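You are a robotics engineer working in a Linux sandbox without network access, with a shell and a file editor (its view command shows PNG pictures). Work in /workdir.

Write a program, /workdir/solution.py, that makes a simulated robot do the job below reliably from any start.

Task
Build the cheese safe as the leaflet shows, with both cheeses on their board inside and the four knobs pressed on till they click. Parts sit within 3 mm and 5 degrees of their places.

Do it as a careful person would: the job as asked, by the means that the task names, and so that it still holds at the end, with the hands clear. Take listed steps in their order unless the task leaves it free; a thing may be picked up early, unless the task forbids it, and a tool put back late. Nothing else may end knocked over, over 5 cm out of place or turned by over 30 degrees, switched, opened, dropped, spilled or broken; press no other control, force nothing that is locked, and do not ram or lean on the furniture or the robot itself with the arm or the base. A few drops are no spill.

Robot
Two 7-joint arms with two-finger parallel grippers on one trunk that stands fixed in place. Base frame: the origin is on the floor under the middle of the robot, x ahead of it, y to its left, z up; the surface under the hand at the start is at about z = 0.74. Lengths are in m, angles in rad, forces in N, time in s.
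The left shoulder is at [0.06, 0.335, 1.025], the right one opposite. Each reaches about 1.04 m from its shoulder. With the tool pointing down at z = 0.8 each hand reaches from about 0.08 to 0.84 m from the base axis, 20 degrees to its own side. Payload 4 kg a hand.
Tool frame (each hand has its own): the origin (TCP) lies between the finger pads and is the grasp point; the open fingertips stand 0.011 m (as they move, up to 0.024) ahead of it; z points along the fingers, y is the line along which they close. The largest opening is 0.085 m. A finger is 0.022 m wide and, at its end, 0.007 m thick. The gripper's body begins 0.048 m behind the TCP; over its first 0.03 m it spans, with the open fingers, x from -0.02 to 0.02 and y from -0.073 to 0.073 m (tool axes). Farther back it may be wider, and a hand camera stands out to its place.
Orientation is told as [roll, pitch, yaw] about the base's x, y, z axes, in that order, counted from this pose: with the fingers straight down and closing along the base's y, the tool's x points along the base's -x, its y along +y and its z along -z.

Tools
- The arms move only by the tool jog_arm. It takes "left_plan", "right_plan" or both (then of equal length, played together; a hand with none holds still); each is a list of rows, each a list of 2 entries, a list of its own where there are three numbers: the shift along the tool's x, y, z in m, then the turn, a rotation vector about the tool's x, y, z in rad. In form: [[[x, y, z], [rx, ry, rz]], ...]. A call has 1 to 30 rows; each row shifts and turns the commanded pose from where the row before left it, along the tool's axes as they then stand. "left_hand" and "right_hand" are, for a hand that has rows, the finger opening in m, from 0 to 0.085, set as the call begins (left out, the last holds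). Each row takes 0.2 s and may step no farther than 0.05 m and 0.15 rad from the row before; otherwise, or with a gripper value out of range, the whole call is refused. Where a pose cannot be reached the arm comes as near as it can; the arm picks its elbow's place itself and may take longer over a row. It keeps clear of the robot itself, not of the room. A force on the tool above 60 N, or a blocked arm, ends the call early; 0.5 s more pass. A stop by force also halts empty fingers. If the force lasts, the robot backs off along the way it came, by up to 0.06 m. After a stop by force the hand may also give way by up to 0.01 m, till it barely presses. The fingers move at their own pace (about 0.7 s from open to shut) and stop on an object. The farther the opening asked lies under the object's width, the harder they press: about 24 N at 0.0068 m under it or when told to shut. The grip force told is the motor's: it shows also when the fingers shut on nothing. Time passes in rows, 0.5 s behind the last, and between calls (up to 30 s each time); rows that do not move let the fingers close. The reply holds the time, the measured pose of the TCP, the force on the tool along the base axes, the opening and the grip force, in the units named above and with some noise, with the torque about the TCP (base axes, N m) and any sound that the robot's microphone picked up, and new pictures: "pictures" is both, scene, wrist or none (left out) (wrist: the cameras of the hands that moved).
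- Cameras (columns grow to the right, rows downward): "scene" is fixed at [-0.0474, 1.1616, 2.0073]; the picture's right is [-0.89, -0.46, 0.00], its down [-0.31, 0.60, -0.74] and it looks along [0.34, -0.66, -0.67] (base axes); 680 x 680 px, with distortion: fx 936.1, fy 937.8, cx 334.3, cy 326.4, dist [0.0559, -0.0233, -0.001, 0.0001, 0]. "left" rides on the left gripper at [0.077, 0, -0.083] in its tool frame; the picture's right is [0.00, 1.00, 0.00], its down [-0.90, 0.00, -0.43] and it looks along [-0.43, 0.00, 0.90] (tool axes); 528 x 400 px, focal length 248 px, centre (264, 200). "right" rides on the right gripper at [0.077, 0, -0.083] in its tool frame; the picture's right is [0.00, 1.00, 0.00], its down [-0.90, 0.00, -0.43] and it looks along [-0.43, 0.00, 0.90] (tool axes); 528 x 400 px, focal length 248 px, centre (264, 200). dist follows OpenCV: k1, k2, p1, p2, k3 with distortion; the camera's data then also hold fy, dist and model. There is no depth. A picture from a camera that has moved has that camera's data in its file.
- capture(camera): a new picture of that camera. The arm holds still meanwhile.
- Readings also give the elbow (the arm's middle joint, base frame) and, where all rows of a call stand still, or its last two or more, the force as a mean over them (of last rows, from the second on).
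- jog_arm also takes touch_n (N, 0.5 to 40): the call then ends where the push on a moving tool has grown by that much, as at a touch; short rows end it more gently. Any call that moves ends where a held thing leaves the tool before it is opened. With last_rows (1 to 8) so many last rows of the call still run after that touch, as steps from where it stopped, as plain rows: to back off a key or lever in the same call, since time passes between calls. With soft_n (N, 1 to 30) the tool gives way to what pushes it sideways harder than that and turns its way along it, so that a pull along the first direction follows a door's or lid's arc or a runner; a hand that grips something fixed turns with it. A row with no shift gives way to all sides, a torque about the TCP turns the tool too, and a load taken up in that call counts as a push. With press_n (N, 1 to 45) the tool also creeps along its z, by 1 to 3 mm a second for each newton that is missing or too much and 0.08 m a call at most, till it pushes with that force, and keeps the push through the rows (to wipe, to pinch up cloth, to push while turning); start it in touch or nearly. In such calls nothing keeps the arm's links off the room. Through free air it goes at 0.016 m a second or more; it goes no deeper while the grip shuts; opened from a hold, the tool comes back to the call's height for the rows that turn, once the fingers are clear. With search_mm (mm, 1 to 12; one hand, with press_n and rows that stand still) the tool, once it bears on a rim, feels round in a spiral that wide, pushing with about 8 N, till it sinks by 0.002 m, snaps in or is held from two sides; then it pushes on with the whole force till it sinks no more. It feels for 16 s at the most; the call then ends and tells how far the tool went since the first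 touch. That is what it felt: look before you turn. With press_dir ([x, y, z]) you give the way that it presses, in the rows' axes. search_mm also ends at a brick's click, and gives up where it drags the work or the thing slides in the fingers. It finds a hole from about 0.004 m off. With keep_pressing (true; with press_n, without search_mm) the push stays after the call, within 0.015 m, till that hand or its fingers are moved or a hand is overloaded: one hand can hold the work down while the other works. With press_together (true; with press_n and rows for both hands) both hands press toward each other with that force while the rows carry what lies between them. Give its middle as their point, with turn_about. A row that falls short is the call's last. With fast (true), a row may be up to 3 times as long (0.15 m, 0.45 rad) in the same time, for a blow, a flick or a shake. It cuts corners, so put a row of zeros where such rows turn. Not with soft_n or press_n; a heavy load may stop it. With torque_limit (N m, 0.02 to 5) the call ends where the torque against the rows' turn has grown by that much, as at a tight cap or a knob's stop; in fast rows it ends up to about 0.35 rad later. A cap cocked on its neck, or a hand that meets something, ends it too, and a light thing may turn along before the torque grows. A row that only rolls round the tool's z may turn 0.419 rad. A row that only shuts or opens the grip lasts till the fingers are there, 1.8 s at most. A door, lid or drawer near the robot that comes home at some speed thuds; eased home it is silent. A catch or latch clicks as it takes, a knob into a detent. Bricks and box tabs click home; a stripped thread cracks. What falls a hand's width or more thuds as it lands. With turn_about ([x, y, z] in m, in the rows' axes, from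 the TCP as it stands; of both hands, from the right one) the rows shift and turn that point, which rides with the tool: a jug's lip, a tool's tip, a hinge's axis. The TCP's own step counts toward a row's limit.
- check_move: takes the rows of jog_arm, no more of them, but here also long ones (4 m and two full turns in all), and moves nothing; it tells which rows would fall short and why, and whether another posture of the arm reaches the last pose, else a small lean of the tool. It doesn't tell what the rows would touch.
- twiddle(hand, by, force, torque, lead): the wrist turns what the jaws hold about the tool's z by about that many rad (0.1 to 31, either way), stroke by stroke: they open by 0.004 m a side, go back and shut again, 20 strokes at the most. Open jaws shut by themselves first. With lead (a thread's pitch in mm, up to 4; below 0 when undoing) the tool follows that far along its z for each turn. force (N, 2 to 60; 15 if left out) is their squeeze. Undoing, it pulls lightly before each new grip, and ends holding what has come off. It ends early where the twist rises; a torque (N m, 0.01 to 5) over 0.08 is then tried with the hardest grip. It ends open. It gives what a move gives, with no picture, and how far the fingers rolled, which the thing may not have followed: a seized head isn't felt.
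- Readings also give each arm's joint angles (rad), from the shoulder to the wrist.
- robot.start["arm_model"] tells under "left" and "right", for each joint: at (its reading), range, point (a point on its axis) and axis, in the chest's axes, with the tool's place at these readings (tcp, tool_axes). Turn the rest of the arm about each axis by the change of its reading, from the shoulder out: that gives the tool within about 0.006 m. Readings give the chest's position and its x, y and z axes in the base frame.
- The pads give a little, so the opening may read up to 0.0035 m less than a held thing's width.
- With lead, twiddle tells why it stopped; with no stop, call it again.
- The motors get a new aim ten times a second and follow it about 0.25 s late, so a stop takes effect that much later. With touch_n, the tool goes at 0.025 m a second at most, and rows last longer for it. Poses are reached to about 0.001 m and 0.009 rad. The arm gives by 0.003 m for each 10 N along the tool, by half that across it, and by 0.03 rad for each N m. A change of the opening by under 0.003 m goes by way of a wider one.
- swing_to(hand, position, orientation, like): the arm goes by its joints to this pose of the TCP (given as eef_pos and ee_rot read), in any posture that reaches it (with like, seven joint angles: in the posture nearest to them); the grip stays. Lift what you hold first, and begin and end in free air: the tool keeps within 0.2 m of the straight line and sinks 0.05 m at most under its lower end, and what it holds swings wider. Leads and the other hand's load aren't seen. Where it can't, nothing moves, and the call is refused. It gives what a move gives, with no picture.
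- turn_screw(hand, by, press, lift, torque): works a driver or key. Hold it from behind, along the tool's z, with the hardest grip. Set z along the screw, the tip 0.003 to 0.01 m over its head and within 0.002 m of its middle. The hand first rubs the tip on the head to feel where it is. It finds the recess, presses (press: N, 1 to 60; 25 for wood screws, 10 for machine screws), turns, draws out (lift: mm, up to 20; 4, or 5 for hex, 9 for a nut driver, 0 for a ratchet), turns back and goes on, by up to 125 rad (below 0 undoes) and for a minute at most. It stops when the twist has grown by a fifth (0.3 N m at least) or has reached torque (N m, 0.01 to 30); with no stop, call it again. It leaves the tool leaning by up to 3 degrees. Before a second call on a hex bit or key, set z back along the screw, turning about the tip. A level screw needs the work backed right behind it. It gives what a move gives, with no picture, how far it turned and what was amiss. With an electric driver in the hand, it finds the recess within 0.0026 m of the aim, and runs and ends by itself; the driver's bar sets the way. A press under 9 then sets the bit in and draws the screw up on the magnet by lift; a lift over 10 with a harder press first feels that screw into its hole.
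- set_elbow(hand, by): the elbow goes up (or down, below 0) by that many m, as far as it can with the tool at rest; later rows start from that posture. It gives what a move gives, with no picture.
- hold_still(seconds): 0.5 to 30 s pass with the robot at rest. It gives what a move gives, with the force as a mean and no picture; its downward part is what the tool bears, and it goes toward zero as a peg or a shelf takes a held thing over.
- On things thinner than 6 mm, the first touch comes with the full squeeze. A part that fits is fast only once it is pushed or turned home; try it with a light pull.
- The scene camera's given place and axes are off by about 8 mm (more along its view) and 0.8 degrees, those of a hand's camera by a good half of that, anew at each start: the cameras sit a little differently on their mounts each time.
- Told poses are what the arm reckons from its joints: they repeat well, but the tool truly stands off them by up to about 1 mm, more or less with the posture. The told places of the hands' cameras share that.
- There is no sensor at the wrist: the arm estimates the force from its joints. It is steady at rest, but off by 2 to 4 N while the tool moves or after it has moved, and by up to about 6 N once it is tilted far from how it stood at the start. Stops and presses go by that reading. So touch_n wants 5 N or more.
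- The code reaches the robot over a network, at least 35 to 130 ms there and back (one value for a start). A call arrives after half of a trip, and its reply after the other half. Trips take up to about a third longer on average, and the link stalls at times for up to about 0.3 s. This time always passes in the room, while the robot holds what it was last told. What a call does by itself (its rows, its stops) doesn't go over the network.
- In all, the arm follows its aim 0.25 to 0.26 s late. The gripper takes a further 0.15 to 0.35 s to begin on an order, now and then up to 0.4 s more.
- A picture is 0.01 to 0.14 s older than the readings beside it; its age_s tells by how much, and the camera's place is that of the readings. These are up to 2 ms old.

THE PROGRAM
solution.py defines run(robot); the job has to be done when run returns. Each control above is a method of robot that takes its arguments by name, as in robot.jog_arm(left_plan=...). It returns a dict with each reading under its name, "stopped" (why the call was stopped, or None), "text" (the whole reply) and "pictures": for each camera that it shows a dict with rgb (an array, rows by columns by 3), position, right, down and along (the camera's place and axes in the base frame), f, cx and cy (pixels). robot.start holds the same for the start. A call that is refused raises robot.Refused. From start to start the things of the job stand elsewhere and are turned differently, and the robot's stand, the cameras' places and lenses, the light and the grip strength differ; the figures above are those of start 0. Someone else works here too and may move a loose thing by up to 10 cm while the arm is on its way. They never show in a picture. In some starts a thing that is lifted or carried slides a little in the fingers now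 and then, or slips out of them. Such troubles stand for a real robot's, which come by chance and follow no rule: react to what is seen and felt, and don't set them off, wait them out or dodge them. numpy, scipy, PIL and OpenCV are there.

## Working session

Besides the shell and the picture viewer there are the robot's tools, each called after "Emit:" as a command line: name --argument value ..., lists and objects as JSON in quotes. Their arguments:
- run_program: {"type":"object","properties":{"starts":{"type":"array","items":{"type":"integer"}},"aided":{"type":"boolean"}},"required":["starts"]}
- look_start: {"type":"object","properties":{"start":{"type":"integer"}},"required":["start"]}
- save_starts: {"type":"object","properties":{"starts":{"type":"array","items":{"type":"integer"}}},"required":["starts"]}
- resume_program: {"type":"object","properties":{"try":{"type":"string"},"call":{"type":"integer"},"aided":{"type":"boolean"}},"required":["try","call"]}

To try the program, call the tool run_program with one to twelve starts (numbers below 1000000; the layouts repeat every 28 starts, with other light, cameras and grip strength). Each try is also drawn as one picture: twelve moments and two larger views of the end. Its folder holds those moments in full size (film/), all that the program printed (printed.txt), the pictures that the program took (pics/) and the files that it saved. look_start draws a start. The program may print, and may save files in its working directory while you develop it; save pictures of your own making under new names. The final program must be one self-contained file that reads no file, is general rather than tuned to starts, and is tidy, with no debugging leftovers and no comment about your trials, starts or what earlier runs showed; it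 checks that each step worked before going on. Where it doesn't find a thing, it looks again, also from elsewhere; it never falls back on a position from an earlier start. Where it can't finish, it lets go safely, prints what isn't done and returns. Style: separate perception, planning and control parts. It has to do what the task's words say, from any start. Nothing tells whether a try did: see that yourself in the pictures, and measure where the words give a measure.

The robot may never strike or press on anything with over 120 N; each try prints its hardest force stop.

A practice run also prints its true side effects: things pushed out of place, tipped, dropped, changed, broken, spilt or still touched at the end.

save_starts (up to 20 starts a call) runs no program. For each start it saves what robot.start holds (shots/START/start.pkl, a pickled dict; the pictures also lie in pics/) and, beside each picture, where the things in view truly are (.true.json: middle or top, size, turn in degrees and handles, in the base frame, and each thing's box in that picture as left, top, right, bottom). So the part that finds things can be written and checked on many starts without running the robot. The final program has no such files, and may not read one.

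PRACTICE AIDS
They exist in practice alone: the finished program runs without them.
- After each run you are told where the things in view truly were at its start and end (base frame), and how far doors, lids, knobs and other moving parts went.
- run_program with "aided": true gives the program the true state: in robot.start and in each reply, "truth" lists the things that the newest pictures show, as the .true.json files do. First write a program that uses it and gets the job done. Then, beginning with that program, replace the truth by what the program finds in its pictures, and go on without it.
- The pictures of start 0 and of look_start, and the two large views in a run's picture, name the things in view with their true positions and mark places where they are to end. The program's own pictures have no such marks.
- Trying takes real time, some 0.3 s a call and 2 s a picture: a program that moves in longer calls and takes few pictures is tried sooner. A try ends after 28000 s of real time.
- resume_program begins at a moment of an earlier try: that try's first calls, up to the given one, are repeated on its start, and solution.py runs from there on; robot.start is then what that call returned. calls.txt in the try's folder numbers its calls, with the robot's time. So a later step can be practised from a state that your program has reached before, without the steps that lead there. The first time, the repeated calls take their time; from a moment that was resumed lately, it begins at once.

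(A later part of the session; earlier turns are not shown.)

```bash
cd /workdir; cat dev/src/00_head.py dev/src/10_geometry.py dev/src/20_shapes.py
```

```text
"""Builds the cheese safe in the leaflet's order: board, cheeses, posts, short and long panels, roof, knobs.

The file has five parts: the geometry of the things, perception (hand cameras only), planning
(grasps and paths), control (arm motions) and the job itself. Lengths are in m, angles in rad,
and a pose is a 4 x 4 matrix. A thing's frame has its origin under its middle and z pointing up.
"""
import itertools
import re
from collections import Counter
from contextlib import contextmanager, suppress
from dataclasses import dataclass, replace
from functools import cached_property, lru_cache
from typing import NamedTuple

import cv2
import numpy as np
from scipy import ndimage
from scipy.optimize import least_squares
from scipy.spatial import cKDTree
from scipy.spatial.distance import cdist
from scipy.spatial.transform import Rotation

MM = 1e-3
DEG = np.pi / 180
X, Y, Z = np.eye(3)


class Mishap(Exception):
    """A step didn't go as planned; stray is the thing, if any, whose place is no longer known."""

    def __init__(self, text, stray=None):
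        super().__init__(text)
        if stray:
            stray.astray = True


# ======================================================================================
# Geometry
# ======================================================================================

def turn(vector):
    """The rotation matrix of a rotation vector."""
    return cv2.Rodrigues(np.asarray(vector, float))[0]


def turn_vector(matrix):
    return Rotation.from_matrix(matrix).as_rotvec()


def pose(position=(0, 0, 0), rotation=np.eye(3)):
    result = np.eye(4)
    result[:3, :3], result[:3, 3] = rotation, position
    return result


def upright(x=0.0, y=0.0, z=0.0, yaw=0.0):
    return pose((x, y, z), turn(yaw * Z))


def hand_pose(position, heading, pitch=0.0):
    """The tool pointing down, its camera on the side of the heading and its fingers leaning that way by pitch."""
    return pose(position, turn(heading * Z) @ turn(-pitch * Y) @ np.diag([1.0, -1, -1]))


def lane(tool):
    """The steepest way up between the open fingers."""
    return unit(Z - tool[2, 1] * tool[:3, 1])


def twist(six):
    """The pose given by a shift and a rotation vector."""
    return pose(six[:3], turn(six[3:]))


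def inverse(frame):
    return np.linalg.inv(frame)


def apply(frame, points):
    return np.asarray(points) @ frame[:3, :3].T + frame[:3, 3]


def shifted(frame, shift):
    return pose(frame[:3, 3] + shift, frame[:3, :3])


def turned(frame, vector, pivot):
    """The frame turned by a rotation vector about a point, both given in the outer frame."""
    rotation = turn(vector)
    return pose(pivot + rotation @ (frame[:3, 3] - pivot), rotation @ frame[:3, :3])


def between(a, b, share):
    """The pose that share of the way from a to b."""
    rotation = a[:3, :3] @ turn(share * turn_vector(a[:3, :3].T @ b[:3, :3]))
    return pose(a[:3, 3] + share * (b[:3, 3] - a[:3, 3]), rotation)


def gap(a, b):
    """Distance and angle between two poses."""
    return np.linalg.norm(a[:3, 3] - b[:3, 3]), np.linalg.norm(turn_vector(a[:3, :3].T @ b[:3, :3]))


def stepped(path, length, angle):
    """The poses along a path after its first, no farther apart than that length and angle."""
    steps = []
    for a, b in zip(path, path[1:]):
        count = int(np.ceil(max(np.divide(gap(a, b), (length, angle))) + 1e-9))
        steps += [between(a, b, (index + 1) / count) for index in range(count)]
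    return steps


def yaw_of(frame):
    return np.arctan2(frame[1, 0] - frame[0, 1], frame[0, 0] + frame[1, 1])


def tilt_of(frame):
    return np.arccos(np.clip(frame[2, 2], -1, 1))


def wrapped(angle):
    return (angle + np.pi) % (2 * np.pi) - np.pi


def unit(vectors):
    return vectors / np.maximum(np.linalg.norm(vectors, axis=-1, keepdims=True), 1e-12)


def box_corners(box):
    return np.array(list(itertools.product(*box.T)))


def box_points(boxes, step):
    """Points spread over the faces of the boxes, which are rows of their lowest and highest corner."""
    clouds = [np.empty((0, 3))]
    for low, high in boxes:
        ticks = [np.linspace(a, b, int(np.ceil((b - a) / step)) + 1) for a, b in zip(low, high)]
        grid = np.stack(np.meshgrid(*ticks), -1).reshape(-1, 3)
        clouds.append(grid[(np.isclose(grid, low) | np.isclose(grid, high)).any(axis=1)])
    return np.vstack(clouds)


def box_distance(boxes, points, most=0.05):
    """Distance of the nearest point to the nearest box, up to that much; below zero when it is inside."""
    near = (points > boxes[:, 0].min(axis=0) - most) & (points < boxes[:, 1].max(axis=0) + most)
    points = points[near.all(axis=1), None]
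    outside = np.maximum(boxes[:, 0] - points, points - boxes[:, 1])
    return (np.linalg.norm(np.maximum(outside, 0), axis=2) + np.minimum(outside.max(axis=2), 0)).min(initial=most)


def blocked(boxes, points, eye, grow):
    """Which points are hidden from the eye by the boxes, grown by a margin."""
    rays = (eye - points)[:, None]
    rays = np.where(np.abs(rays) < 1e-9, 1e-9, rays)
    low, high = (boxes[:, 0] - grow - points[:, None]) / rays, (boxes[:, 1] + grow - points[:, None]) / rays
    enter, leave = np.minimum(low, high).max(axis=2), np.maximum(low, high).min(axis=2)
    return ((enter < leave) & (leave > 0) & (enter < 0.9)).any(axis=1)


# ======================================================================================
# The things (their measures are in mm)
# ======================================================================================

def span(x, y, z):
    """A box as rows of its lowest and highest corner; a single number stands for a centred width."""
    return np.array([(-side / 2, side / 2) if np.isscalar(side) else sorted(side) for side in (x, y, z)]).T


def rectangle(length, width, x=0.0, y=0.0):
    return np.array([(-1, -1), (1, -1), (1, 1), (-1, 1)]) * (length / 2, width / 2) + (x, y)


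def line(start, end):
    """Samples along an edge, as rows of point and direction."""
    start, end = np.asarray(start, float), np.asarray(end, float)
    length = np.linalg.norm(end - start)
    count = int(np.clip(round(length / 5), 3, 20))
    inset = min(1.5 / length, 0.25)
    share = inset + (1 - 2 * inset) * (np.arange(count) + 0.5) / count
    return np.c_[start + share[:, None] * (end - start), np.tile((end - start) / length, (count, 1))]


def loop(corners):
    return np.vstack([line(a, b) for a, b in zip(corners, np.roll(corners, -1, axis=0))])


def level(polygon, z):
    return loop(np.c_[polygon, np.full(len(polygon), z)])


def prism(polygon, bottom, top):
    uprights = [line((*corner, bottom), (*corner, top)) for corner in polygon]
    return np.vstack([level(polygon, bottom), level(polygon, top), *uprights])


def ring(x, y, z, radius, count=16):
    angle = np.arange(count) * 2 * np.pi / count
    cos, sin = np.cos(angle), np.sin(angle)
    return np.c_[x + radius * cos, y + radius * sin, np.full(count, z), -sin, cos, np.zeros(count)]


def arc(r, z, width, height, start, end):
    """Profile rows (r, z, outward normal) along an ellipse; the angles are those of the normal, in degrees."""
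    angle = np.arange(start, end + 0.1, 0.5) * DEG
    cos, sin = np.cos(angle), np.sin(angle)
    scale = np.maximum(np.hypot(width * cos, height * sin), 1e-9)
    return np.c_[r + width ** 2 * cos / scale, z + height ** 2 * sin / scale, cos, sin]


def wall(r, bottom, top):
    return np.array([(r, z, 1, 0) for z in np.arange(bottom + 1, top - 0.5, 1.0)])


class Shape:
    """How a thing is built: boxes of a material each, sharp edges, and a turned part with its profile.

    The skin is a cloud of points all over it, and each solid has a cloud of its own, told with its material.
    The paint is a few points that show the first material.
    A reversible thing is the same when it is flipped upside down; a slender one doesn't stand by itself.
    """

    def __init__(self, solids=(), edges=(), lathe=None, symmetry=2, reversible=False, skin=None, paint=None):
        self.squares, self.symmetry, self.reversible = len(solids), symmetry, reversible
        self.profile, self.hoops = np.empty((0, 4)), np.empty((0, 3))
        if lathe:
            r, z = np.vstack(lathe[1:]).T[:2]
            solids = [*solids, (lathe[0], span(2 * r.max(), 2 * r.max(), (z.min(), z.max())))]
            self.profile = np.vstack(lathe[1:]) * (MM, MM, 1, 1)
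            self.hoops = np.vstack([ring(0, 0, *at, 12)[:, :3] for at in zip(z[::45], r[::45])]) * MM
        self.materials = [material for material, _ in solids]
        self.boxes = np.array([box for _, box in solids]) * MM
        self.edges = np.vstack([np.empty((0, 6)), *edges]) * (MM, MM, MM, 1, 1, 1)
        self.skin = np.vstack([box_points(self.boxes[:self.squares], 11 * MM), self.hoops]) if skin is None else skin * MM
        self.clouds = [(None, self.skin)] if skin is not None else [
            (material, box_points(box[None], 20 * MM) if index < self.squares else self.hoops)
            for index, (material, box) in enumerate(zip(self.materials, self.boxes))]
        self.centre = (self.boxes[:, 0].min(axis=0) + self.boxes[:, 1].max(axis=0)) / 2
        self.size = self.boxes[:, 1].max(axis=0) - self.boxes[:, 0].min(axis=0)
        self.slender = self.size[2] > 3 * self.size.min()
        self.radii = np.sqrt(np.sum(self.size ** 2) - self.size ** 2) / 2
        main = box_points(self.boxes[:1], self.size.max() / 5) if self.squares else self.hoops[::3]
        self.paint = 0.9 * main + 0.1 * main.mean(axis=0) if paint is None else paint * MM
        self.flip = turned(np.eye(4), np.pi * X, self.boxes[0].mean(axis=0) if paint is None else self.centre)

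    def outline(self, eye):
        """The edge samples that the thing itself doesn't hide from the point eye."""
        edges, rim = self.edges, self.rim(eye)
        return np.vstack([edges[~blocked(self.boxes, edges[:, :3], eye, -0.2 * MM)],
                          rim[~blocked(self.boxes[:self.squares], rim[:, :3], eye, -0.2 * MM)]])

    def rim(self, eye):
        """Samples along the line where the turned part meets its background, about 2 mm apart."""
        r, z, out, up = self.profile.T
        cosine = (r * out + up * (z - eye[2])) / (out * max(np.hypot(*eye[:2]), 0.1 * np.abs(eye[2])) + 1e-12)
        grazed = np.abs(cosine) < 1
        spread = np.arccos(cosine[grazed])
        angle = np.arctan2(eye[1], eye[0]) + np.r_[spread, -spread]
        r, z, out, up = np.tile(self.profile[grazed], (2, 1)).T
        points, normals = np.c_[r * np.cos(angle), r * np.sin(angle), z], np.c_[out * np.cos(angle), out * np.sin(angle), up]
        kept = np.unique(np.round(points / (2 * MM)), axis=0, return_index=True)[1]
        points, normals, rays = points[kept], normals[kept], eye - points[kept]
        share = (self.profile[:, 1] - points[:, 2:]) / (rays[:, 2:] + 1e-9)
        passing = np.linalg.norm(points[:, None, :2] + share[..., None] * rays[:, None, :2], axis=2)
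        return np.c_[points, unit(np.cross(normals, rays))][~(passing < self.profile[:, 0] - 0.3 * MM).any(axis=1)]


def post_shape():
    """A square post with a tenon below, a dowel on top and grooves in its +x and +y faces."""
    half, slot, floor = 10.9, 3.7, 5.0
    section = [(-half, -half), (half, -half), (half, -slot), (floor, -slot), (floor, slot), (half, slot),
               (half, half), (slot, half), (slot, floor), (-slot, floor), (-slot, half), (-half, half)]
    uprights = [line((*corner, 16), (*corner, 106)) for corner in section if half in np.abs(corner)]
    shoulders = [line((*corner, 16), (*corner * inward, 16))
                 for corner in rectangle(2 * half, 2 * half) for inward in ((0.6, 1), (1, 0.6))]
    return Shape([("green", span(2 * half, 2 * half, (16, 106))), (None, span(13, 13, (0, 16)))],
                 [level(section, 106), prism(rectangle(13, 13), 0, 16), *uprights, *shoulders],
                 (None, wall(4.4, 106, 124), arc(2.4, 124, 2, 3, 0, 90)), symmetry=1)


def panel_shape(length):
    """A wooden frame round a gauze."""
    window = rectangle(length - 24, 64, 0, 44)
    return Shape([("light", span(length, 6, (76, 88))), (None, span(length, 6, (0, 76)))],
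                 [prism(rectangle(length, 6), 0, 88), *[loop(np.insert(window, 1, y, axis=1)) for y in (-3, 3)]],
                 reversible=True, paint=loop(np.insert(rectangle(length - 12, 76, 0, 44), 1, 0, axis=1))[::2, :3])


def leaflet_shape():
    """A sheet that leans back along x; it is found by where its white foot meets the table."""
    slope = np.array([np.cos(60 * DEG), 0, np.sin(60 * DEG)])
    sheet = [up * slope + side * Y for up, side in rectangle(297, 420, 148.5)]
    skin = [up * slope + side * Y for up in np.linspace(0, 297, 21) for side in np.linspace(-210, 210, 29)]
    return Shape([("white", span((0, 12), 420, (-1, 0))), ("table", span((-12, 0), 420, (-1, 0)))], [loop(sheet)],
                 symmetry=1, skin=np.array(skin))


CORNERS = rectangle(160, 112)
POST_HOLES = (-75, -25, 25, 75)
PANEL_SLOTS = {-60: 100, -20: 100, 20: 148, 60: 148}
BASE_TOP, RACK_FLOOR, TENON, POST_TOP, PLATE = 29, 8, 16, 106, 9

BASE = Shape([("dark", span(206, 158, (0, BASE_TOP)))],
             [prism(rectangle(206, 158), 0, BASE_TOP), *[level(rectangle(15, 15, *at), BASE_TOP) for at in CORNERS]])
BOARD = Shape([("light", span(124, 72, (0, 8))), (None, span(14, 44, (8, 36)))], [prism(rectangle(124, 72), 0, 8)])
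CHEESE = Shape(lathe=("white", arc(18.4, 14.8, 3.9, 14.8, -90, 90)), symmetry=0, reversible=True)
POST = post_shape()
PANELS = {length: panel_shape(length) for length in (100, 148)}
ROOF = Shape([("green", span(200, 150, (0, PLATE)))],
             [prism(rectangle(200, 150), 0, PLATE), *[ring(*at, PLATE, 5.25) for at in CORNERS]],
             ("dark", arc(13.4, PLATE, 0.01, 0.01, -90, 0), arc(8, 34.5, 7.9, 7, -45, 0), arc(8, 34.5, 7.9, 7.5, 0, 90)))
KNOB = Shape(lathe=("dark", arc(9.3, 0, 0.01, 0.01, -90, 0), wall(9.3, 0, 12),
                    arc(0, 18.7, 11.4, 8, -45, 0), arc(0, 18.7, 11.4, 7.3, 0, 90)), symmetry=0)
POST_RACK = Shape([("grey", span(200, 48, (0, 24)))],
                  [prism(rectangle(200, 48), 0, 24), *[level(rectangle(15, 15, x), 24) for x in POST_HOLES]])
PANEL_RACK = Shape([("grey", span(174, 150, (0, 24)))], [prism(rectangle(174, 150), 0, 24)], symmetry=1)
LEAFLET = leaflet_shape()
PARTS = {"board": BOARD, "cheese": CHEESE, "post": POST, "short panel": PANELS[100], "long panel": PANELS[148],
         "roof": ROOF, "knob": KNOB}

FINGERTIP, FINGER_LINK = 24 * MM, 57 * MM


def fingertip(opening):
    """How far the fingertips stand ahead of the TCP."""
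    return FINGERTIP - FINGER_LINK + np.sqrt(FINGER_LINK ** 2 - (opening / 2 - 6.4 * MM) ** 2)


def finger_boxes(opening):
    """The fingers, their links and the palm, in the tool frame."""
    half, tip = opening / 2 / MM, fingertip(opening) / MM
    finger = [(22, (half, half + 8), (tip - 38, tip)), (15, (half, half + 12), (tip - 38, tip - 8)),
              (16, (half, half + 17), (tip - 46, tip - 36))]
    for share in (0, 0.2, 0.4):
        y, z = half + 8 - share * (half - 5), tip - 46 - share * (tip + 30)
        finger += [(36, (y - 5, y + 6), (z - 7, z + 5)), (18, (y, y + 22 + 55 * share), (z - 7, z + 3))]
    fingers = [span(x, np.multiply(y, side), z) for x, y, z in finger for side in (-1, 1)]
    return np.array([*fingers, span(44, 80, (-78, -55))]) * MM


@lru_cache(maxsize=64)
def hand_boxes(opening):
    """All the room that a hand takes up, with its camera and wrist."""
    body = [span(40, 146, (-78, -48)), span((-56, 45), 146, (-140, -78)), span((40, 100), 44, (-125, -66)),
            span(110, 110, (-370, -140))]
    return np.vstack([finger_boxes(opening), np.array(body) * MM])


@lru_cache(maxsize=64)
def hand_points(opening):
    return box_points(hand_boxes(opening), 15 * MM)


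@dataclass(eq=False)
class Thing:
    """A thing stands on the table or in its holder, unless it has fallen; it is astray while its pose is in doubt.

    Its haunts are the places where it may be then: each a holder with a pose on it, or None with a pose on the table.
    Its mirages are points where it seemed to be from afar, but wasn't to be seen from nearby.
    """
    name: str
    shape: Shape
    pose: np.ndarray
    holder: "Thing" = None
    fallen: bool = False
    astray: bool = False
    haunts: tuple = ()
    mirages: tuple = ()

    @property
    def centre(self):
        return apply(self.pose, self.shape.centre)

    @property
    def skin(self):
        return apply(self.pose, self.shape.skin)

    @property
    def haunt(self):
        return self.holder, inverse(self.holder.pose) @ self.pose if self.holder else self.pose

    def moved(self, change):
        return Thing(self.name, self.shape, change @ self.pose)

    @contextmanager
    def supposed(self, place):
        """Has the thing at another pose for a while."""
        real, self.pose = self.pose, place
        yield
        self.pose = real


def kit(height):
    """The things of the job as they rest at first, in groups that stand together, each round the z axis."""
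    def single(name, shape):
        return [Thing(name, shape, upright(z=height))]

    posts, panels = single("post rack", POST_RACK), single("panel rack", PANEL_RACK)
    foot = height + RACK_FLOOR * MM
    posts += [Thing("post", POST, upright(x * MM, 0, foot), posts[0]) for x in POST_HOLES]
    panels += [Thing("short panel" if length == 100 else "long panel", PANELS[length], upright(0, y * MM, foot), panels[0])
               for y, length in PANEL_SLOTS.items()]
    return [single("base", BASE), single("roof", ROOF), panels, single("board", BOARD), posts, single("leaflet", LEAFLET),
            *[single("cheese", CHEESE) for _ in range(2)], *[single("knob", KNOB) for _ in range(4)]]
```

```bash
cd /workdir; cat dev/src/30_perception.py | head -420
```

```text
# ======================================================================================
# Perception
# ======================================================================================

# Each material as soft ranges of hue (degrees), saturation and value, with the table's colour as the standard.
TABLE_COLOUR = np.array([1.0, 0.85, 0.42])
MATERIALS = {
    "table": ((37, 40, 55, 60), (0.2, 0.3, 1, 2), (0.2, 0.35, 9, 10)),
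    "dark": ((-60, -40, 26, 34), (0.03, 0.1, 1, 2), (0.03, 0.08, 0.65, 0.95)),
    "light": ((18, 24, 38, 41), (0.15, 0.25, 1, 2), (0.45, 0.7, 9, 10)),
    "grey": ((15, 22, 38, 41), (0.1, 0.2, 1, 2), (0.1, 0.25, 0.85, 1.1)),
    "green": ((50, 60, 180, 200), (0.05, 0.12, 1, 2), (0.03, 0.1, 9, 10)),
    "white": ((-99, -98, 70, 110), (-2, -1, 0.18, 0.3), (0.45, 0.7, 9, 10)),
}
LOOKS_ALIKE = {"dark": {"dark", "grey"}, "light": {"light", "grey", "dark"}, "green": {"green"}, "white": {"white"}}

# How far a thing may be from where it is thought to be: shifts, then turns, along a frame's axes.
ON_TABLE = np.array([6 * MM, 6 * MM, 0.5 * MM, 3e-3, 3e-3, 5 * DEG])
UNMOVED = np.array([1.5 * MM, 1.5 * MM, 0.5 * MM, 3e-3, 3e-3, 0.5 * DEG])
SEATED = np.array([0.7 * MM, 0.7 * MM, 0.5 * MM, 6e-3, 6e-3, 2 * DEG])
ASKEW = np.array([3 * MM, 3 * MM, 3 * MM, 0.04, 0.04, 4 * DEG])
ROUGHLY = np.array([9 * MM, 9 * MM, 7 * MM, 4e-3, 4e-3, 3 * DEG])
HELD = np.array([1 * MM, 0.7 * MM, 0.7 * MM, 5e-3, 8e-3, 5e-3])
ROLLED = np.array([1 * MM, 0.7 * MM, 1 * MM, 0.06, 0.02, 5e-3])
SUNK = np.array([3 * MM, 0.7 * MM, 3 * MM, 8e-3, 0.015, 5e-3])
SLID = np.array([3 * MM, 0.7 * MM, 3 * MM, 8e-3, 0.05, 5e-3])
OTHER_ARM = np.array([2.5 * MM, 2.5 * MM, 2.5 * MM, 2e-3, 2e-3, 4e-3])
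MOUNT = np.array([5 * MM, 5 * MM, 9 * MM, 9e-3, 9e-3, 9e-3])

# The shares of a thing's outline on edges at which it is gone, may be there, is likely to be, and surely is.
GONE, FOUND, LIKELY, SURE = 0.3, 0.4, 0.5, 0.62


def sample(image, pixels):
    """The image at a two-dimensional array of pixel places."""
    return cv2.remap(image, pixels.astype(np.float32), None, cv2.INTER_LINEAR, borderMode=cv2.BORDER_REPLICATE)


class Camera:
    """What is learnt of a hand camera: how it sits off its told place, and its colour cast."""

    def __init__(self):
        self.mount = np.eye(4)
        self.balance = None

    def balance_on(self, rgb):
        red, green, blue = colours = rgb[::4, ::4].reshape(-1, 3).T
        yellow = (blue < 0.62 * green) & (red < 1.32 * green) & (red > 0.95 * green) & (green > 50)
        if not yellow.any():
            raise Mishap("the table isn't in sight")
        self.balance = (TABLE_COLOUR / np.median(colours[:, yellow], axis=1)).astype(np.float32)


class View:
    """A picture of a hand camera, with the place it was taken from and the fingers that stand in it."""

    def __init__(self, picture, camera, tool, opening):
        self.rgb = picture["rgb"].astype(np.float32)
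        self.camera, self.tool, self.hand = camera, tool, finger_boxes(opening)
        axes = np.array([picture["right"], picture["down"], picture["along"]]).T
        self.told = pose(picture["position"], turn(turn_vector(axes)))
        self.focal, self.middle = picture["f"], np.array([picture["cx"], picture["cy"]]) - 0.5
        self.size = np.array(self.rgb.shape[1::-1])
        if camera.balance is None:
            camera.balance_on(self.rgb)

    @property
    def pose(self):
        return self.told @ self.camera.mount

    @property
    def eye(self):
        return self.pose[:3, 3]

    def project(self, points):
        local = apply(inverse(self.pose), points)
        return local[..., :2] / np.maximum(local[..., 2:], MM) * self.focal + self.middle

    def rays(self, pixels):
        return np.insert((pixels - self.middle) / self.focal, 2, 1, axis=-1) @ self.pose[:3, :3].T

    def meet(self, pixels, z):
        """Where the rays through some pixels come down to a height."""
        rays = self.rays(pixels)
        return self.eye + rays * ((z - self.eye[2]) / np.minimum(rays[..., 2], -1e-3))[..., None]

    def framed(self, pixels):
        return ((pixels > 2) & (pixels < self.size - 3)).all(axis=-1)

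    def shows(self, points, things=()):
        """Which points lie in the picture with neither the hand nor one of the things before them."""
        seen = self.framed(self.project(points))
        for frame, boxes, grow in [(self.tool, self.hand, MM)] + [(t.pose, t.shape.boxes, -0.2 * MM) for t in things]:
            into = inverse(frame)
            seen[seen] = ~blocked(boxes, apply(into, points[seen]), apply(into, self.eye), grow)
        return seen

    def open_pixels(self, things, materials=None):
        """1 where the picture is taken up neither by the hand nor by the things, or those of their solids that are
        of certain materials."""
        pixels = np.stack(np.meshgrid(*[np.arange(3, side - 3, 6) for side in self.size]), -1)
        seen = self.shows(self.eye + self.rays(pixels).reshape(-1, 3) * 0.2).reshape(pixels.shape[:2])
        mask = np.ones(self.size[::-1], np.float32)
        solids = [(material, apply(thing.pose, cloud)) for thing in things for material, cloud in thing.shape.clouds]
        for material, cloud in sorted(solids, key=lambda solid: solid[1][:, 2].max()):
            ahead = cloud[(cloud - self.eye) @ self.pose[:3, 2] > 0.02]
            if len(ahead):
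                hull = cv2.convexHull(self.project(ahead).round().astype(np.int32))
                cv2.fillConvexPoly(mask, hull, int(materials is not None and material not in {None, *materials}))
        return cv2.erode(mask * cv2.resize(seen.astype(np.float32), tuple(self.size)), np.ones((5, 5)))

    @cached_property
    def materials(self):
        """For each material, how much each pixel looks like it."""
        balanced = cv2.GaussianBlur(self.rgb, (0, 0), 0.7) * self.camera.balance
        hue, saturation, value = cv2.split(cv2.cvtColor(balanced, cv2.COLOR_RGB2HSV))
        channels = (np.where(hue > 280, hue - 360, hue), saturation, value)
        return {name: np.prod([np.interp(channel, limits, (0, 1, 1, 0)) for channel, limits in zip(channels, ranges)],
                              axis=0).astype(np.float32) for name, ranges in MATERIALS.items()}


class Chart:
    """The materials that some views show in level planes over a rectangle, leaving out the known things."""

    CELL = 3 * MM

    def __init__(self, views, low, high, known=()):
        self.views = [(view, view.open_pixels(known)) for view in views]
        self.grid = np.stack(np.meshgrid(*[np.arange(a, b, self.CELL) for a, b in zip(low, high)]), -1)

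    def layer(self, material, z):
        total, weight = 0, 0.3
        for view, open_pixels in self.views:
            pixels = view.project(np.insert(self.grid, 2, z, axis=-1))
            seen = view.framed(pixels) * sample(open_pixels, pixels)
            total, weight = total + seen * sample(view.materials[material], pixels), weight + seen
        return (total / weight).astype(np.float32)

    def table(self, z):
        """The outline of the table top, as a rectangle."""
        yellow = cv2.morphologyEx((self.layer("table", z) > 0.5).astype(np.uint8), cv2.MORPH_OPEN, np.ones((3, 3)))
        labels = ndimage.label(yellow)[0]
        sizes = np.bincount(labels.ravel(), yellow.ravel())
        return cv2.boxPoints(cv2.minAreaRect(self.grid[sizes[labels] > 0.25 * sizes.max()].astype(np.float32)))

    def stencils(self, things):
        """For each material and height: plus on the top faces of the things, minus on a band round them."""
        half = int(max(np.abs(thing.skin[:, :2]).max() for thing in things) / self.CELL) + 6
        faces = []
        for thing in things:
            for index, (material, box) in enumerate(zip(thing.shape.materials, thing.shape.boxes)):
                square = index < thing.shape.squares
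                points = apply(thing.pose, box_corners(box) if square else thing.shape.hoops)
                hull = cv2.convexHull(np.round((points[:, :2] / self.CELL + half) * 16).astype(np.int32))
                mask = cv2.fillConvexPoly(np.zeros((2 * half + 1, 2 * half + 1), np.uint8), hull, 1, shift=4)
                height = points[:, 2].max() - (0 if square else np.ptp(points[:, 2]) / 3)
                faces.append((material, round(height, 3), mask))
        stencils = {}
        for key in {face[:2] for face in faces if face[0]}:
            own = np.max([mask for *face, mask in faces if tuple(face) == key], axis=0)
            above = np.max([mask * (z > key[1]) for _, z, mask in faces], axis=0)
            inside, band = own > above, cv2.dilate(own, np.ones((9, 9))) > own
            if inside.any():
                stencils[key] = (inside / inside.sum() - band / band.sum()).astype(np.float32)
        return stencils

    def search(self, things, yaws):
        """The places that suit a group of things which stands round the z axis: (score, move), the best first."""
        layers, scores = {}, []
        for yaw in yaws:
            stencils = self.stencils([thing.moved(upright(yaw=yaw)) for thing in things])
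            layers.update({key: self.layer(*key) for key in stencils if key not in layers})
            scores.append(np.mean([cv2.filter2D(layers[key], -1, stencil, borderType=cv2.BORDER_CONSTANT)
                                   for key, stencil in stencils.items()], axis=0))
        best, which = np.max(scores, axis=0), np.argmax(scores, axis=0)
        peaks = map(tuple, np.argwhere((best == ndimage.maximum_filter(best, 9)) & (best > 0.15)))
        places = [(best[at], upright(*self.grid[at], 0, yaws[which[at]])) for at in peaks]
        return sorted(places, key=lambda place: -place[0])


class Swarm:
    """Searches the colours that some views show beside the known things for a thing in any pose."""

    NEUTRAL = 0.3

    def __init__(self, bench, thing, views):
        self.bench, self.shape, self.views = bench, thing.shape, views
        self.random = np.random.default_rng(0)
        self.maps = [self.evidence(view, bench.besides(thing)) for view in views]

    def evidence(self, view, known):
        """How much each pixel speaks for the thing; neutral where it may be hidden or taken for something else."""
        material = self.shape.materials[0]
        pixels = np.stack(np.meshgrid(*map(np.arange, view.size)), -1)
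        ground = view.meet(pixels, self.bench.height)[..., :2].astype(np.float32)
        sides = np.roll(self.bench.outline, 1, axis=0) - self.bench.outline
        on_table = (np.abs((ground - self.bench.outline.mean(axis=0)) @ sides.T) < np.sum(sides ** 2, axis=1) / 2).all(axis=2)
        telling, clear = view.open_pixels(known, LOOKS_ALIKE[material]) * on_table, view.open_pixels(known) * on_table
        return np.maximum(view.materials[material] * telling, self.NEUTRAL * (1 - clear)).astype(np.float32)

    def scores(self, rotations, centres, blur):
        """How much the views speak for the thing's paint, for each rotation and place of its centre."""
        points = (self.shape.paint - self.shape.centre) @ rotations.transpose(0, 2, 1) + centres[:, None]
        total = 0
        for view, evidence in zip(self.views, self.maps):
            pixels = view.project(points)
            total += view.framed(pixels) * (sample(cv2.GaussianBlur(evidence, (0, 0), blur), pixels) - self.NEUTRAL)
        return total.mean(axis=1)

    def above_table(self, rotations, centres):
        hull = self.shape.hoops[::3] if self.shape.symmetry == 0 else box_corners(self.shape.boxes[0])
        lowest = self.bench.height - (rotations[:, 2] @ (hull - self.shape.centre).T).min(axis=1)
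        return np.c_[centres[:, :2], np.maximum(centres[:, 2], lowest)]

    def scatter(self, view, evidence, count):
        """Random poses, most of them level and low, that put some of the paint on a pixel of its colour."""
        weights = np.maximum(evidence - self.NEUTRAL, 1e-6).ravel().astype(float)
        chosen = self.random.choice(len(weights), count, p=weights / weights.sum())
        hits = view.meet(np.c_[chosen % view.size[0], chosen // view.size[0]],
                         self.bench.height + 0.16 * self.random.random(count) ** 3)
        level = Rotation.from_euler("xz", np.c_[self.random.integers(4, size=count) / 4, self.random.random(count)] * 2 * np.pi)
        askew = self.random.normal(size=(count, 3)) * self.random.choice((0, 0, 0.25, 1), (count, 1))
        rotations = (Rotation.from_rotvec(askew) * level).as_matrix()
        spots = self.random.choice(self.shape.paint - self.shape.centre, count)
        return rotations, self.above_table(rotations, hits - np.einsum("nij,nj->ni", rotations, spots))

    def search(self):
        """The poses that suit the colours best, each at another place."""
        seeds = [self.scatter(view, evidence, 24000 // len(self.views)) for view, evidence in zip(self.views, self.maps)]
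        rotations, centres = map(np.concatenate, zip(*seeds))
        best = np.argsort(-self.scores(rotations, centres, 4))[:160]
        for spread in np.geomspace(10 * MM, MM, 14):
            rotations, centres = (np.repeat(values[best], 30, axis=0) for values in (rotations, centres))
            steps = self.random.normal(size=(len(centres), 6)) * spread * (np.arange(len(centres)) % 30 > 0)[:, None]
            rotations = rotations @ Rotation.from_rotvec(steps[:, 3:] / self.shape.radii / 2).as_matrix()
            centres = self.above_table(rotations, centres + steps[:, :3] / 2)
            scores = self.scores(rotations, centres, 1.5 + 300 * spread)
            best = scores.reshape(-1, 30).argmax(axis=1) + np.arange(0, len(scores), 30)
        places = []
        for index in best[np.argsort(-scores[best])]:
            place = pose(centres[index], rotations[index]) @ pose(-self.shape.centre)
            if all(np.linalg.norm(apply(other, self.shape.centre) - centres[index]) > 12 * MM for _, other in places):
                places.append((scores[index], place))
        return [place for score, place in places[:5] if score > max(0.4 * places[0][0], 0.05)]

    def guises(self, place):
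        """The poses at a place that the colours can't tell apart."""
        if self.shape.symmetry:
            return [place] if self.shape.reversible else [place, place @ self.shape.flip]
        attitudes = [np.eye(3), turn(np.pi * X), *[turn(yaw * DEG * Z) @ turn(85 * DEG * X) for yaw in range(0, 360, 24)]]
        return [place] + [pose(apply(place, self.shape.centre), attitude) @ pose(-self.shape.centre) for attitude in attitudes]


class Edges:
    """The edges that a view should show of some things, and the picture's contrast across each sample of them."""

    STEP = 0.5

    def __init__(self, view, things, others, reach):
        self.view = view
        rows = [np.empty((0, 6))]
        for thing in things:
            local = thing.shape.outline(apply(inverse(thing.pose), view.eye))
            points = apply(thing.pose, local[:, :3])
            seen = view.shows(points, [other for other in (*things, *others) if other is not thing])
            rows.append(np.c_[points, local[:, 3:] @ thing.pose[:3, :3].T][seen])
        self.points, directions = np.hsplit(np.vstack(rows), 2)
        pixels = view.project(self.points)
        along = unit(view.project(self.points + 1e-4 * directions) - pixels)
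        across = along[:, ::-1] * (-1, 1)
        self.slopes = np.stack([np.sum((view.project(self.points + 1e-5 * axis) - pixels) * across, axis=1) / 1e-5
                                for axis in (X, Y, Z)], axis=1)
        self.offsets = np.arange(-np.ceil(reach) - 1, np.ceil(reach) + 1.1, self.STEP)
        self.contrast = np.zeros((len(pixels), len(self.offsets)))
        if len(pixels):
            lines = pixels[:, None] + self.offsets[:, None] * across[:, None]
            colours = sum(sample(view.rgb, lines + shift * along[:, None]) for shift in (-1.5, -0.5, 0.5, 1.5)) / 4
            change = ndimage.gaussian_filter1d(colours, 1.2, axis=1, order=1) / self.STEP
            self.contrast = np.linalg.norm(change, axis=2) * view.framed(lines)
        self.crests = np.zeros_like(self.contrast)
        left, middle, right = self.contrast[:, :-2], self.contrast[:, 1:-1], self.contrast[:, 2:]
        self.crests[:, 1:-1] = ((middle >= left) & (middle > right)) * middle ** 2 / (middle ** 2 + 8 ** 2)

    def jacobian(self, frame):
        """How the samples move across their edges, in pixels, as the things shift and turn along a frame's axes."""
        return np.c_[self.slopes @ frame[:3, :3], np.cross(self.points - frame[:3, 3], self.slopes) @ frame[:3, :3]]

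    def nearest(self, expected, width):
        """For each sample the offset of the best edge near the expected offset, and how far it is trusted."""
        trust = self.crests * np.exp(-0.5 * ((self.offsets - expected[:, None]) / width) ** 2)
        rows, index = np.arange(len(trust)), np.clip(trust.argmax(axis=1), 1, len(self.offsets) - 2)
        left, middle, right = (self.contrast[rows, index + step] for step in (-1, 0, 1))
        fine = np.clip(0.5 * (left - right) / np.minimum(left - 2 * middle + right, -1e-9), -1, 1)
        return self.offsets[index] + self.STEP * fine, trust[rows, index]


def best_step(edges, jacobians, slack):
    """The step on a grid over the loosest directions that lays the most samples on edges."""
    pixels = 2 * slack * np.sqrt(np.mean(np.vstack(jacobians) ** 2, axis=0))
    counts = np.clip(np.round(pixels / 1.5), 0, 8).astype(int)
    counts[np.argsort(pixels)[:2]] = 0
    while np.prod(2 * counts + 1) > 6000:
        counts[np.argmin(np.where(counts > 0, pixels / np.maximum(counts, 1), np.inf))] -= 1
    grid = np.array(list(itertools.product(*[np.arange(-n, n + 1) / max(n, 1) for n in counts])))
    blur = max(np.max(pixels / np.maximum(counts, 1) * (counts > 0)) / 2, 0.75)
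    score = 0
    for edge, jacobian in zip(edges, jacobians):
        near = np.exp(-0.5 * ((edge.offsets[:, None] - edge.offsets) / blur) ** 2)
        chance = np.minimum(edge.crests @ near, 1)
        chance[:, [0, -1]] = 0
        index = np.round((jacobian @ (2 * slack * grid).T - edge.offsets[0]) / edge.STEP).astype(int)
        score = score + np.take_along_axis(chance, np.clip(index, 0, len(edge.offsets) - 1), axis=1).sum(axis=0)
    return 2 * slack * grid[np.argmax(score * (1 - 0.03 * np.sum(grid ** 2, axis=1)))]


def settle_on_edges(edges, jacobians, slack, drift, widths):
    """The step that lays the samples on their edges, by least squares; drift is how far things have come already."""
    step, weight = np.zeros(len(slack)), min(1, 25 * len(slack) / sum(len(edge.points) for edge in edges))
    for width in widths:
        normal, pull = np.diag(slack ** -2.0), -drift / slack ** 2
        for edge, jacobian in zip(edges, jacobians):
            offsets, trust = edge.nearest(jacobian @ step, width)
            trust = trust * weight
            normal, pull = normal + jacobian.T @ (trust[:, None] * jacobian), pull + jacobian.T @ (trust * offsets)
        step = np.linalg.solve(normal, pull)
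    return step


@dataclass
class Fit:
    """How things have to move to lie on their edges, the share of samples that then do, and their number.

    With too few samples in view a fit tells nothing: it is neither good nor bad.
    """
    change: np.ndarray
    support: float
    samples: int
    telling: bool = False

    @property
    def good(self):
        return self.telling and self.support > FOUND

    @property
    def bad(self):
        return self.telling and self.support <= FOUND

    @property
    def merit(self):
        return self.support * self.telling

    def after(self, start):
        """The same fit, for the things as they were before they were moved by start."""
        return replace(self, change=self.change @ start)


def fit(things, views, others, frame, slack):
    """Fits things, as one rigid group, to the edges in some views."""
    drift, change = np.zeros(6), np.eye(4)
    size = max(np.linalg.norm(thing.skin - frame[:3, 3], axis=1).max() for thing in things)
    for widths in (None, (2, 1.5, 1, 1), (1, 0.7, 0.7, 0.7)):
        moved, edges = [thing.moved(change) for thing in things], []
        for view in views:
            scale = view.focal / np.linalg.norm(things[0].centre - view.eye)
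            reach = 4 if widths else min(2.5 * scale * (slack[:3].max() + size * slack[3:].max()) + 3, 60)
            edges.append(Edges(view, moved, others, reach))
        samples = sum(len(edge.points) for edge in edges)
        if samples < 8:
            return Fit(np.eye(4), 0, samples)
        jacobians = [edge.jacobian(change @ frame) for edge in edges]
        step = settle_on_edges(edges, jacobians, slack, drift, widths) if widths else best_step(edges, jacobians, slack)
        drift, change = drift + step, change @ frame @ twist(step) @ inverse(frame)
    support = sum(edge.nearest(jacobian @ step, 0.8)[1].sum() for edge, jacobian in zip(edges, jacobians)) / samples
    return Fit(change, support, samples, samples >= (14 if things[0].shape is KNOB else 25))


def calibrate(camera, views, groups):
    """Finds how a camera sits on its hand from groups of things seen from several sides; gives the groups' heights."""
    slack = np.r_[MOUNT, np.tile(ROUGHLY * (1, 1, 0.5, 1, 1, 1), len(groups))]
    frames = [group[0].pose for group in groups]
    camera.mount, sightings = np.eye(4), []
    for view, (index, group) in itertools.product(views, enumerate(groups)):
        found = fit(group, [view], sum(groups[:index] + groups[index + 1:], []), frames[index], ROUGHLY)
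        if found.samples >= 60 and found.support > FOUND:
            sightings.append((view, index, inverse(view.told) @ found.change @ frames[index]))

    def placed(drift):
        return twist(drift[:6]), [frame @ twist(step) for frame, step in zip(frames, drift[6:].reshape(-1, 6))]

    def misfit(drift):
        mount, poses = placed(drift)
        errors = [(view.told @ mount @ seen - poses[index])[:3] * (0.06, 0.06, 0, 1) for view, index, seen in sightings]
        return np.r_[np.ravel(errors) / MM, drift / slack]

    drift = least_squares(misfit, np.zeros(len(slack)), loss="soft_l1", x_scale=slack).x
    for widths in ((2, 2, 1.5, 1), (1, 0.7, 0.7)):
        camera.mount, poses = placed(drift)
        moved = [[thing.moved(now @ inverse(was)) for thing in group] for group, now, was in zip(groups, poses, frames)]
        edges, jacobians = [], []
        for view, index, _ in sightings:
            edges.append(Edges(view, moved[index], sum(moved[:index] + moved[index + 1:], []), 5))
            jacobian = np.zeros((len(edges[-1].points), len(groups) + 1, 6))
            jacobian[:, 0], jacobian[:, index + 1] = -edges[-1].jacobian(view.pose), edges[-1].jacobian(poses[index])
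            jacobians.append(jacobian.reshape(-1, len(slack)))
        drift = drift + settle_on_edges(edges, jacobians, slack, drift, widths)
    camera.mount, poses = placed(drift)
    return [poses[index][2, 3] for _, index, _ in sightings]


class Bench:
    """What is known of the table and of the things on it."""

    AREA = (0.25, -0.9), (1.15, 0.7)

    def __init__(self):
        self.height = 0.74
        self.outline = None
        self.things = []
```

```bash
cd /workdir; sed -n 420,620p dev/src/30_perception.py; cat dev/src/40_linkage.py
```

```text
        self.things = []

    def named(self, *names):
        return [thing for thing in self.things if thing.name in names]

    def family(self, thing):
        """A thing and all that it carries."""
        return [thing] + [member for other in self.things if other.holder is thing for member in self.family(other)]

    def besides(self, *things):
        """The other things whose places are known."""
        return [other for other in self.things if other not in things and not other.astray]

    def move(self, thing, change):
        for member in self.family(thing):
            member.pose = change @ member.pose

    def margin(self, point):
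        """How far a point lies inside the table's outline."""
        return cv2.pointPolygonTest(self.outline, (float(point[0]), float(point[1])), True)

    def places(self, group, views, known, area=AREA):
        """Where the colours suggest that a group of things stands, as it now rests: (score, move), the best first."""
        leader = group[0]
        home = upright(*-leader.centre[:2])
        turns = leader.shape.symmetry if len(group) == 1 and tilt_of(leader.pose) < 0.1 else 1
        yaws = np.arange(0, 360 / turns, 6) * DEG if turns else [0]
        places = Chart(views, *area, known).search([thing.moved(home) for thing in group], yaws)
        return [(score, move @ home) for score, move in places if self.margin(move[:2, 3]) > 0.4 * leader.shape.size[:2].min()]

    def find(self, group, views, known, area=AREA):
        """The best fit of a group of things at or near the places that suit its colours."""
        slack = np.maximum(ON_TABLE, np.r_[group[0].shape.size[:2] / 20, np.zeros(4)])

        def fit_from(move):
            moved = [thing.moved(move) for thing in group]
            return fit(moved, views, known, upright(*moved[0].centre, yaw_of(moved[0].pose)), slack).after(move)

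        places = self.places(group, views, known, area)[:6]
        best, merit = Fit(np.eye(4), 0, 0), 0
        for score, move in places:
            if score > max(merit, 0.6 * places[0][0]):
                found = fit_from(move)
                if found.support < SURE:
                    round_about = [fit_from(shifted(move, turn(angle * DEG * Z) @ X * 14 * MM)) for angle in range(0, 360, 60)]
                    found = fit_from(max(found, *round_about, key=lambda found: found.merit).change)
                if score * found.support > merit:
                    best, merit = found, score * found.support
        return best

    def face_grooves(self, post, views):
        """Turns a post's model by quarter turns till its grooves lie where the views show dark strips."""
        strip = np.array([(11, 0, z) for z in range(30, 101, 10)] + [(8, 0, POST_TOP + 0.1)] * 3) * MM
        darkness = np.zeros(4)
        for quarter, view in itertools.product(range(4), views):
            frame = post.pose @ upright(yaw=quarter * np.pi / 2)
            points = apply(frame, strip[:, None] + np.outer((-7.2, 0, 7.2), Y) * MM)
            seen = view.shows(points.reshape(-1, 3), [post, *self.besides(post)]).reshape(-1, 3).all(axis=1)
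            pixels = view.project(points)
            left, middle, right = np.log(sample(view.rgb, pixels).sum(axis=2) + 20).T
            width = np.linalg.norm(pixels[:, 0] - pixels[:, 2], axis=1)
            darkness[quarter] += np.sum(seen * width * (np.clip(np.minimum(left, right) - middle, 0, 0.5) - 0.15))
        post.pose = post.pose @ upright(yaw=np.argmax(darkness + np.roll(darkness, -1) + (5, 0, 0, 0)) * np.pi / 2)

    def calibrate(self, views, landmarks):
        """Finds how the cameras sit on the hands, and how high the table is."""
        own_views = {view.camera: [other for other in views if other.camera is view.camera] for view in views}
        self.height = np.median(sum([calibrate(camera, own, landmarks) for camera, own in own_views.items()], []))

    def discover(self, views):
        """Calibrates the cameras and finds all things in the views; tells which it can't find."""
        self.things, self.outline = [], Chart(views, *self.AREA).table(self.height)
        landmarks = []
        for group in kit(self.height)[:5]:
            for _, move in self.places(group, views, sum(landmarks, []))[:1]:
                landmarks.append([thing.moved(move) for thing in group])
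        self.calibrate(views, landmarks)
        missing = []
        for group in kit(self.height):
            found = self.find(group, views, self.things)
            if found.merit < LIKELY:
                missing.append(group[0].name)
                continue
            self.things += group
            self.move(group[0], found.change)
        standing = [thing for thing in self.things if not thing.holder]
        self.calibrate(views, [self.family(thing) for thing in standing[:5]])
        for thing in standing:
            self.track(thing, views)
        for post in self.named("post"):
            self.face_grooves(post, views)
        return missing

    def track(self, thing, views, lead=0.1):
        """Refits a thing, with all that it carries, near where it is thought to be."""
        if not (thing.holder or thing.fallen):
            self.move(thing, upright(*thing.pose[:2, 3], self.height, yaw_of(thing.pose)) @ inverse(thing.pose))
        group = [member for member in self.family(thing) if member is thing or not member.astray]
        slacks = (SEATED, ASKEW) if thing.holder or thing.fallen else (UNMOVED, ON_TABLE)
        return self.accept(thing, *[fit(group, views, self.besides(*group), thing.pose, slack) for slack in slacks], lead)

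    def track_held(self, thing, views, pads, rolls):
        """Refits a thing that may have rolled between the pads, slid down, or swung about them."""
        others, rounded = self.besides(thing), thing.shape.symmetry == 0
        firm = fit([thing], views, others, pads, ROLLED if rolls else HELD)
        slid = Fit(np.eye(4), 0, 0)
        for swings in [(0,)] if rounded else [(0, -0.15, 0.15), np.r_[-1.2:-0.25:0.15, 0.3:1.25:0.15]]:
            if max(firm.merit, slid.merit) < (0.55 if slid.samples else 0.85):
                for sink, swing in itertools.product((-6, 2, 10, 18, 26), swings):
                    start = turned(pose(-sink * MM * lane(pads)), swing * pads[:3, 1], pads[:3, 3])
                    found = fit([thing.moved(start)], views, others, pads, SUNK if rounded else SLID).after(start)
                    slid = max(slid, found, key=lambda found: found.merit)
        return self.accept(thing, firm, slid)

    def accept(self, thing, likely, unlikely, lead=0.1):
        """Moves a thing by the likely fit, unless the other one is better by some lead; gives the chosen fit."""
        lead *= 0.5 if likely.bad else 1.5 if thing.holder else 1
        found = unlikely if unlikely.good and unlikely.support > likely.support + lead else likely
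        if found.good:
            self.move(thing, found.change)
        return found

    def support_at(self, part, place, views):
        """How well the views agree with a part at a certain pose."""
        return fit([Thing(part.name, part.shape, place)], views, self.besides(part), place, SEATED).merit

    def track_guide(self, guide, drawn, view):
        """Refits a part that guides another, starting from its drawn place, if enough of it is in view."""
        change = drawn @ inverse(guide.pose)
        found = fit([guide.moved(change)], [view], self.besides(guide), drawn, SEATED)
        if found.good and found.samples >= 40:
            guide.pose = found.change @ drawn

    def discord(self, thing, view):
        """The fit of a thing, which one arm has measured, to a view from the other arm."""
        group = self.family(thing)
        return fit(group, [view], self.besides(*group), pose(group[-1].centre), OTHER_ARM)

    def relocate(self, thing, views, distance):
        """Searches the views for a thing that has been moved by up to that distance; tells whether it is found."""
        group = self.family(thing)
        reach = distance + np.linalg.norm(thing.shape.size[:2]) / 2
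        found = self.find(group, views, self.besides(*group), (thing.centre[:2] - reach, thing.centre[:2] + reach))
        if found.merit > LIKELY:
            self.move(thing, found.change)
        return found.merit > LIKELY

    def sightings(self, part, views):
        """Where a part may be, with the merit of each place: in its haunts, upright on the table, or lying in any way."""
        others, shape = self.besides(part), part.shape
        for holder, offset in (part.haunt, *part.haunts):
            trial = Thing(part.name, shape, holder.pose @ offset if holder else offset, holder)
            slacks = (SEATED, ASKEW) if holder or tilt_of(trial.pose) > 0.1 else (UNMOVED, ON_TABLE)
            found = self.accept(trial, *[fit([trial], views, others, trial.pose, slack) for slack in slacks])
            yield found.merit + (0.1 if holder else 0.02), trial
        if not shape.slender:
            trial = Thing(part.name, shape, upright(z=self.height))
            found = self.find([trial], views, others)
            yield found.merit + 0.02, trial.moved(found.change)
        swarm, slack = Swarm(self, part, views), np.r_[np.full(3, 2.5 * MM), 2.5 * MM / shape.radii]
        for guise in itertools.chain(*map(swarm.guises, swarm.search())):
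            trial = Thing(part.name, shape, guise)
            for _ in range(2):
                found = fit([trial], views, others, trial.pose @ pose(shape.centre), slack)
                trial = trial.moved(found.change)
            yield found.merit, trial

    def recover(self, part, views):
        """Searches the views for a part that may have fallen; tells whether it is found."""
        sightings = [(merit - 0.12 * any(np.linalg.norm(trial.centre - point) < 0.03 for point in part.mirages), trial)
                     for merit, trial in self.sightings(part, views)]
        merit, best = max(sightings, key=lambda sighting: sighting[0])
        if merit < LIKELY + 0.05:
            return False
        part.pose = best.pose @ part.shape.flip if part.shape.reversible and best.pose[2, 2] < 0 else best.pose
        standing = tilt_of(part.pose) < 0.2 and part.skin[:, 2].min() < self.height + 3 * MM
        part.holder, part.fallen = best.holder, not (standing or best.holder)
        if part.shape is POST:
            self.face_grooves(part, views)
        if not part.holder:
            self.track(part, views)
        return True

    def misses(self, thing, views):
        """Whether a thing isn't where it should be; unless its holder keeps it fast, it is refitted too."""
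        if not thing.holder or thing.shape is CHEESE:
            return self.track(thing, views).bad
        found = fit([thing], views, self.besides(thing), thing.pose, SEATED)
        return found.samples >= 50 and found.support < GONE

    def review(self, views, distance=0.5):
        """Brings all things that the views show up to date; tells which of those that are astray it can't find."""
        for thing in sorted(self.things, key=lambda thing: (thing.name in PARTS, thing.astray)):
            if thing.astray or self.misses(thing, views):
                if thing.name in PARTS:
                    thing.astray &= not self.recover(thing, views)
                else:
                    thing.astray &= not (self.track(thing, views).merit > LIKELY or self.relocate(thing, views, distance))
        return [thing.name for thing in self.things if thing.astray]


# ======================================================================================
# Planning
# ======================================================================================

class Linkage:
    """The joints of one arm: where they put the tool, and which angles reach a pose."""

    REACH = 0.726
    WRIST = 0.31
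    BENT = np.array([0, 0.6, 0, 1.3, 0, 1.2, 0])
    ELBOW_UP = np.array([1, 1, 0, 1, 1, 1, 1])

    def __init__(self, model, chest):
        self.rest = np.array(model["at"])
        self.low, self.high = np.array(model["range"]).T
        self.points = apply(chest, model["point"])
        self.axes = unit(np.array(model["axis"]) @ chest[:3, :3].T)
        self.tool = chest @ pose(model["tcp"], turn(turn_vector(np.array(model["tool_axes"]).T)))
        self.shoulder = self.points[1]

    def chain(self, angles):
        """The tool's pose, and the axis and a point of each joint."""
        rotation, shift, axes, points = np.eye(3), np.zeros(3), [], []
        for axis, point, change in zip(self.axes, self.points, angles - self.rest):
            axes.append(rotation @ axis)
            points.append(rotation @ point + shift)
            rotation = rotation @ turn(axis * change)
            shift = points[-1] - rotation @ point
        return pose(shift, rotation) @ self.tool, np.array(axes), np.array(points)

    def forward(self, angles):
        """The tool's pose and its Jacobian."""
        tool, axes, points = self.chain(angles)
        return tool, np.vstack([np.cross(axes, tool[:3, 3] - points).T, axes.T])

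    def bones(self, angles):
        """Points along the arm, from the elbow to the back of the fingers."""
        tool, _, points = self.chain(angles)
        return np.vstack([np.linspace(points[3], points[5], 8), np.linspace(points[5], apply(tool, -0.06 * Z), 8)])

    def solve(self, target, angles, joints=np.ones(7)):
        """The angles nearest to the given ones that reach the target, or None."""
        for _ in range(40):
            tool, jacobian = self.forward(angles)
            error = np.r_[target[:3, 3] - tool[:3, 3], turn_vector(target[:3, :3] @ tool[:3, :3].T)]
            if np.abs(error).max() < 1e-3:
                return angles
            jacobian = jacobian * joints
            step = jacobian.T @ np.linalg.solve(jacobian @ jacobian.T + 1e-5 * np.eye(6), error)
            angles = angles + step * min(1, 0.5 / np.abs(step).max())
        return None

    def allows(self, angles):
        margin = np.array([0.1, 0.1, 0.1, 0.02, 0.1, 0.08, 0.15])
        return angles is not None and np.all((angles > self.low + margin) & (angles < self.high - margin))

    def follows(self, path, angles):
        """Whether the joints stay in their ranges along a path."""
        for target in path:
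            angles = self.solve(target, angles)
            if angles is None or np.any((angles < self.low + 0.015) | (angles > self.high - 0.015)):
                return False
        return True

    def posture(self, target):
        """The elbow-up angles that reach the target, or None."""
        if np.linalg.norm(self.stretch(target)) > self.REACH + 2 * MM:
            return None
        angles = self.BENT.copy()
        angles[0] = (self.bearing(target) - self.bearing(self.forward(angles)[0])) * self.axes[0, 2]
        tool, jacobian = self.forward(angles)
        angles[6] = wrapped(yaw_of(target @ inverse(tool))) * np.sign(jacobian[5, 6])
        angles = self.solve(target, angles, self.ELBOW_UP)
        return wrapped(angles) if angles is not None and self.allows(wrapped(angles)) else None

    def stretch(self, tool):
        """From the shoulder to the wrist."""
        return tool[..., :3, 3] - self.WRIST * tool[..., :3, 2] - self.shoulder

    def bearing(self, tool):
        stretch = self.stretch(tool)
        return np.arctan2(stretch[..., 1], stretch[..., 0])

    def eased(self, tool):
        """The pose, leaned about its TCP as little as it takes to come within reach."""
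        for _ in range(60):
            stretch = self.stretch(tool)
            if np.linalg.norm(stretch) <= self.REACH:
                break
            tool = turned(tool, unit(np.cross(tool[:3, 2], stretch)) * DEG, tool[:3, 3])
        return tool
```

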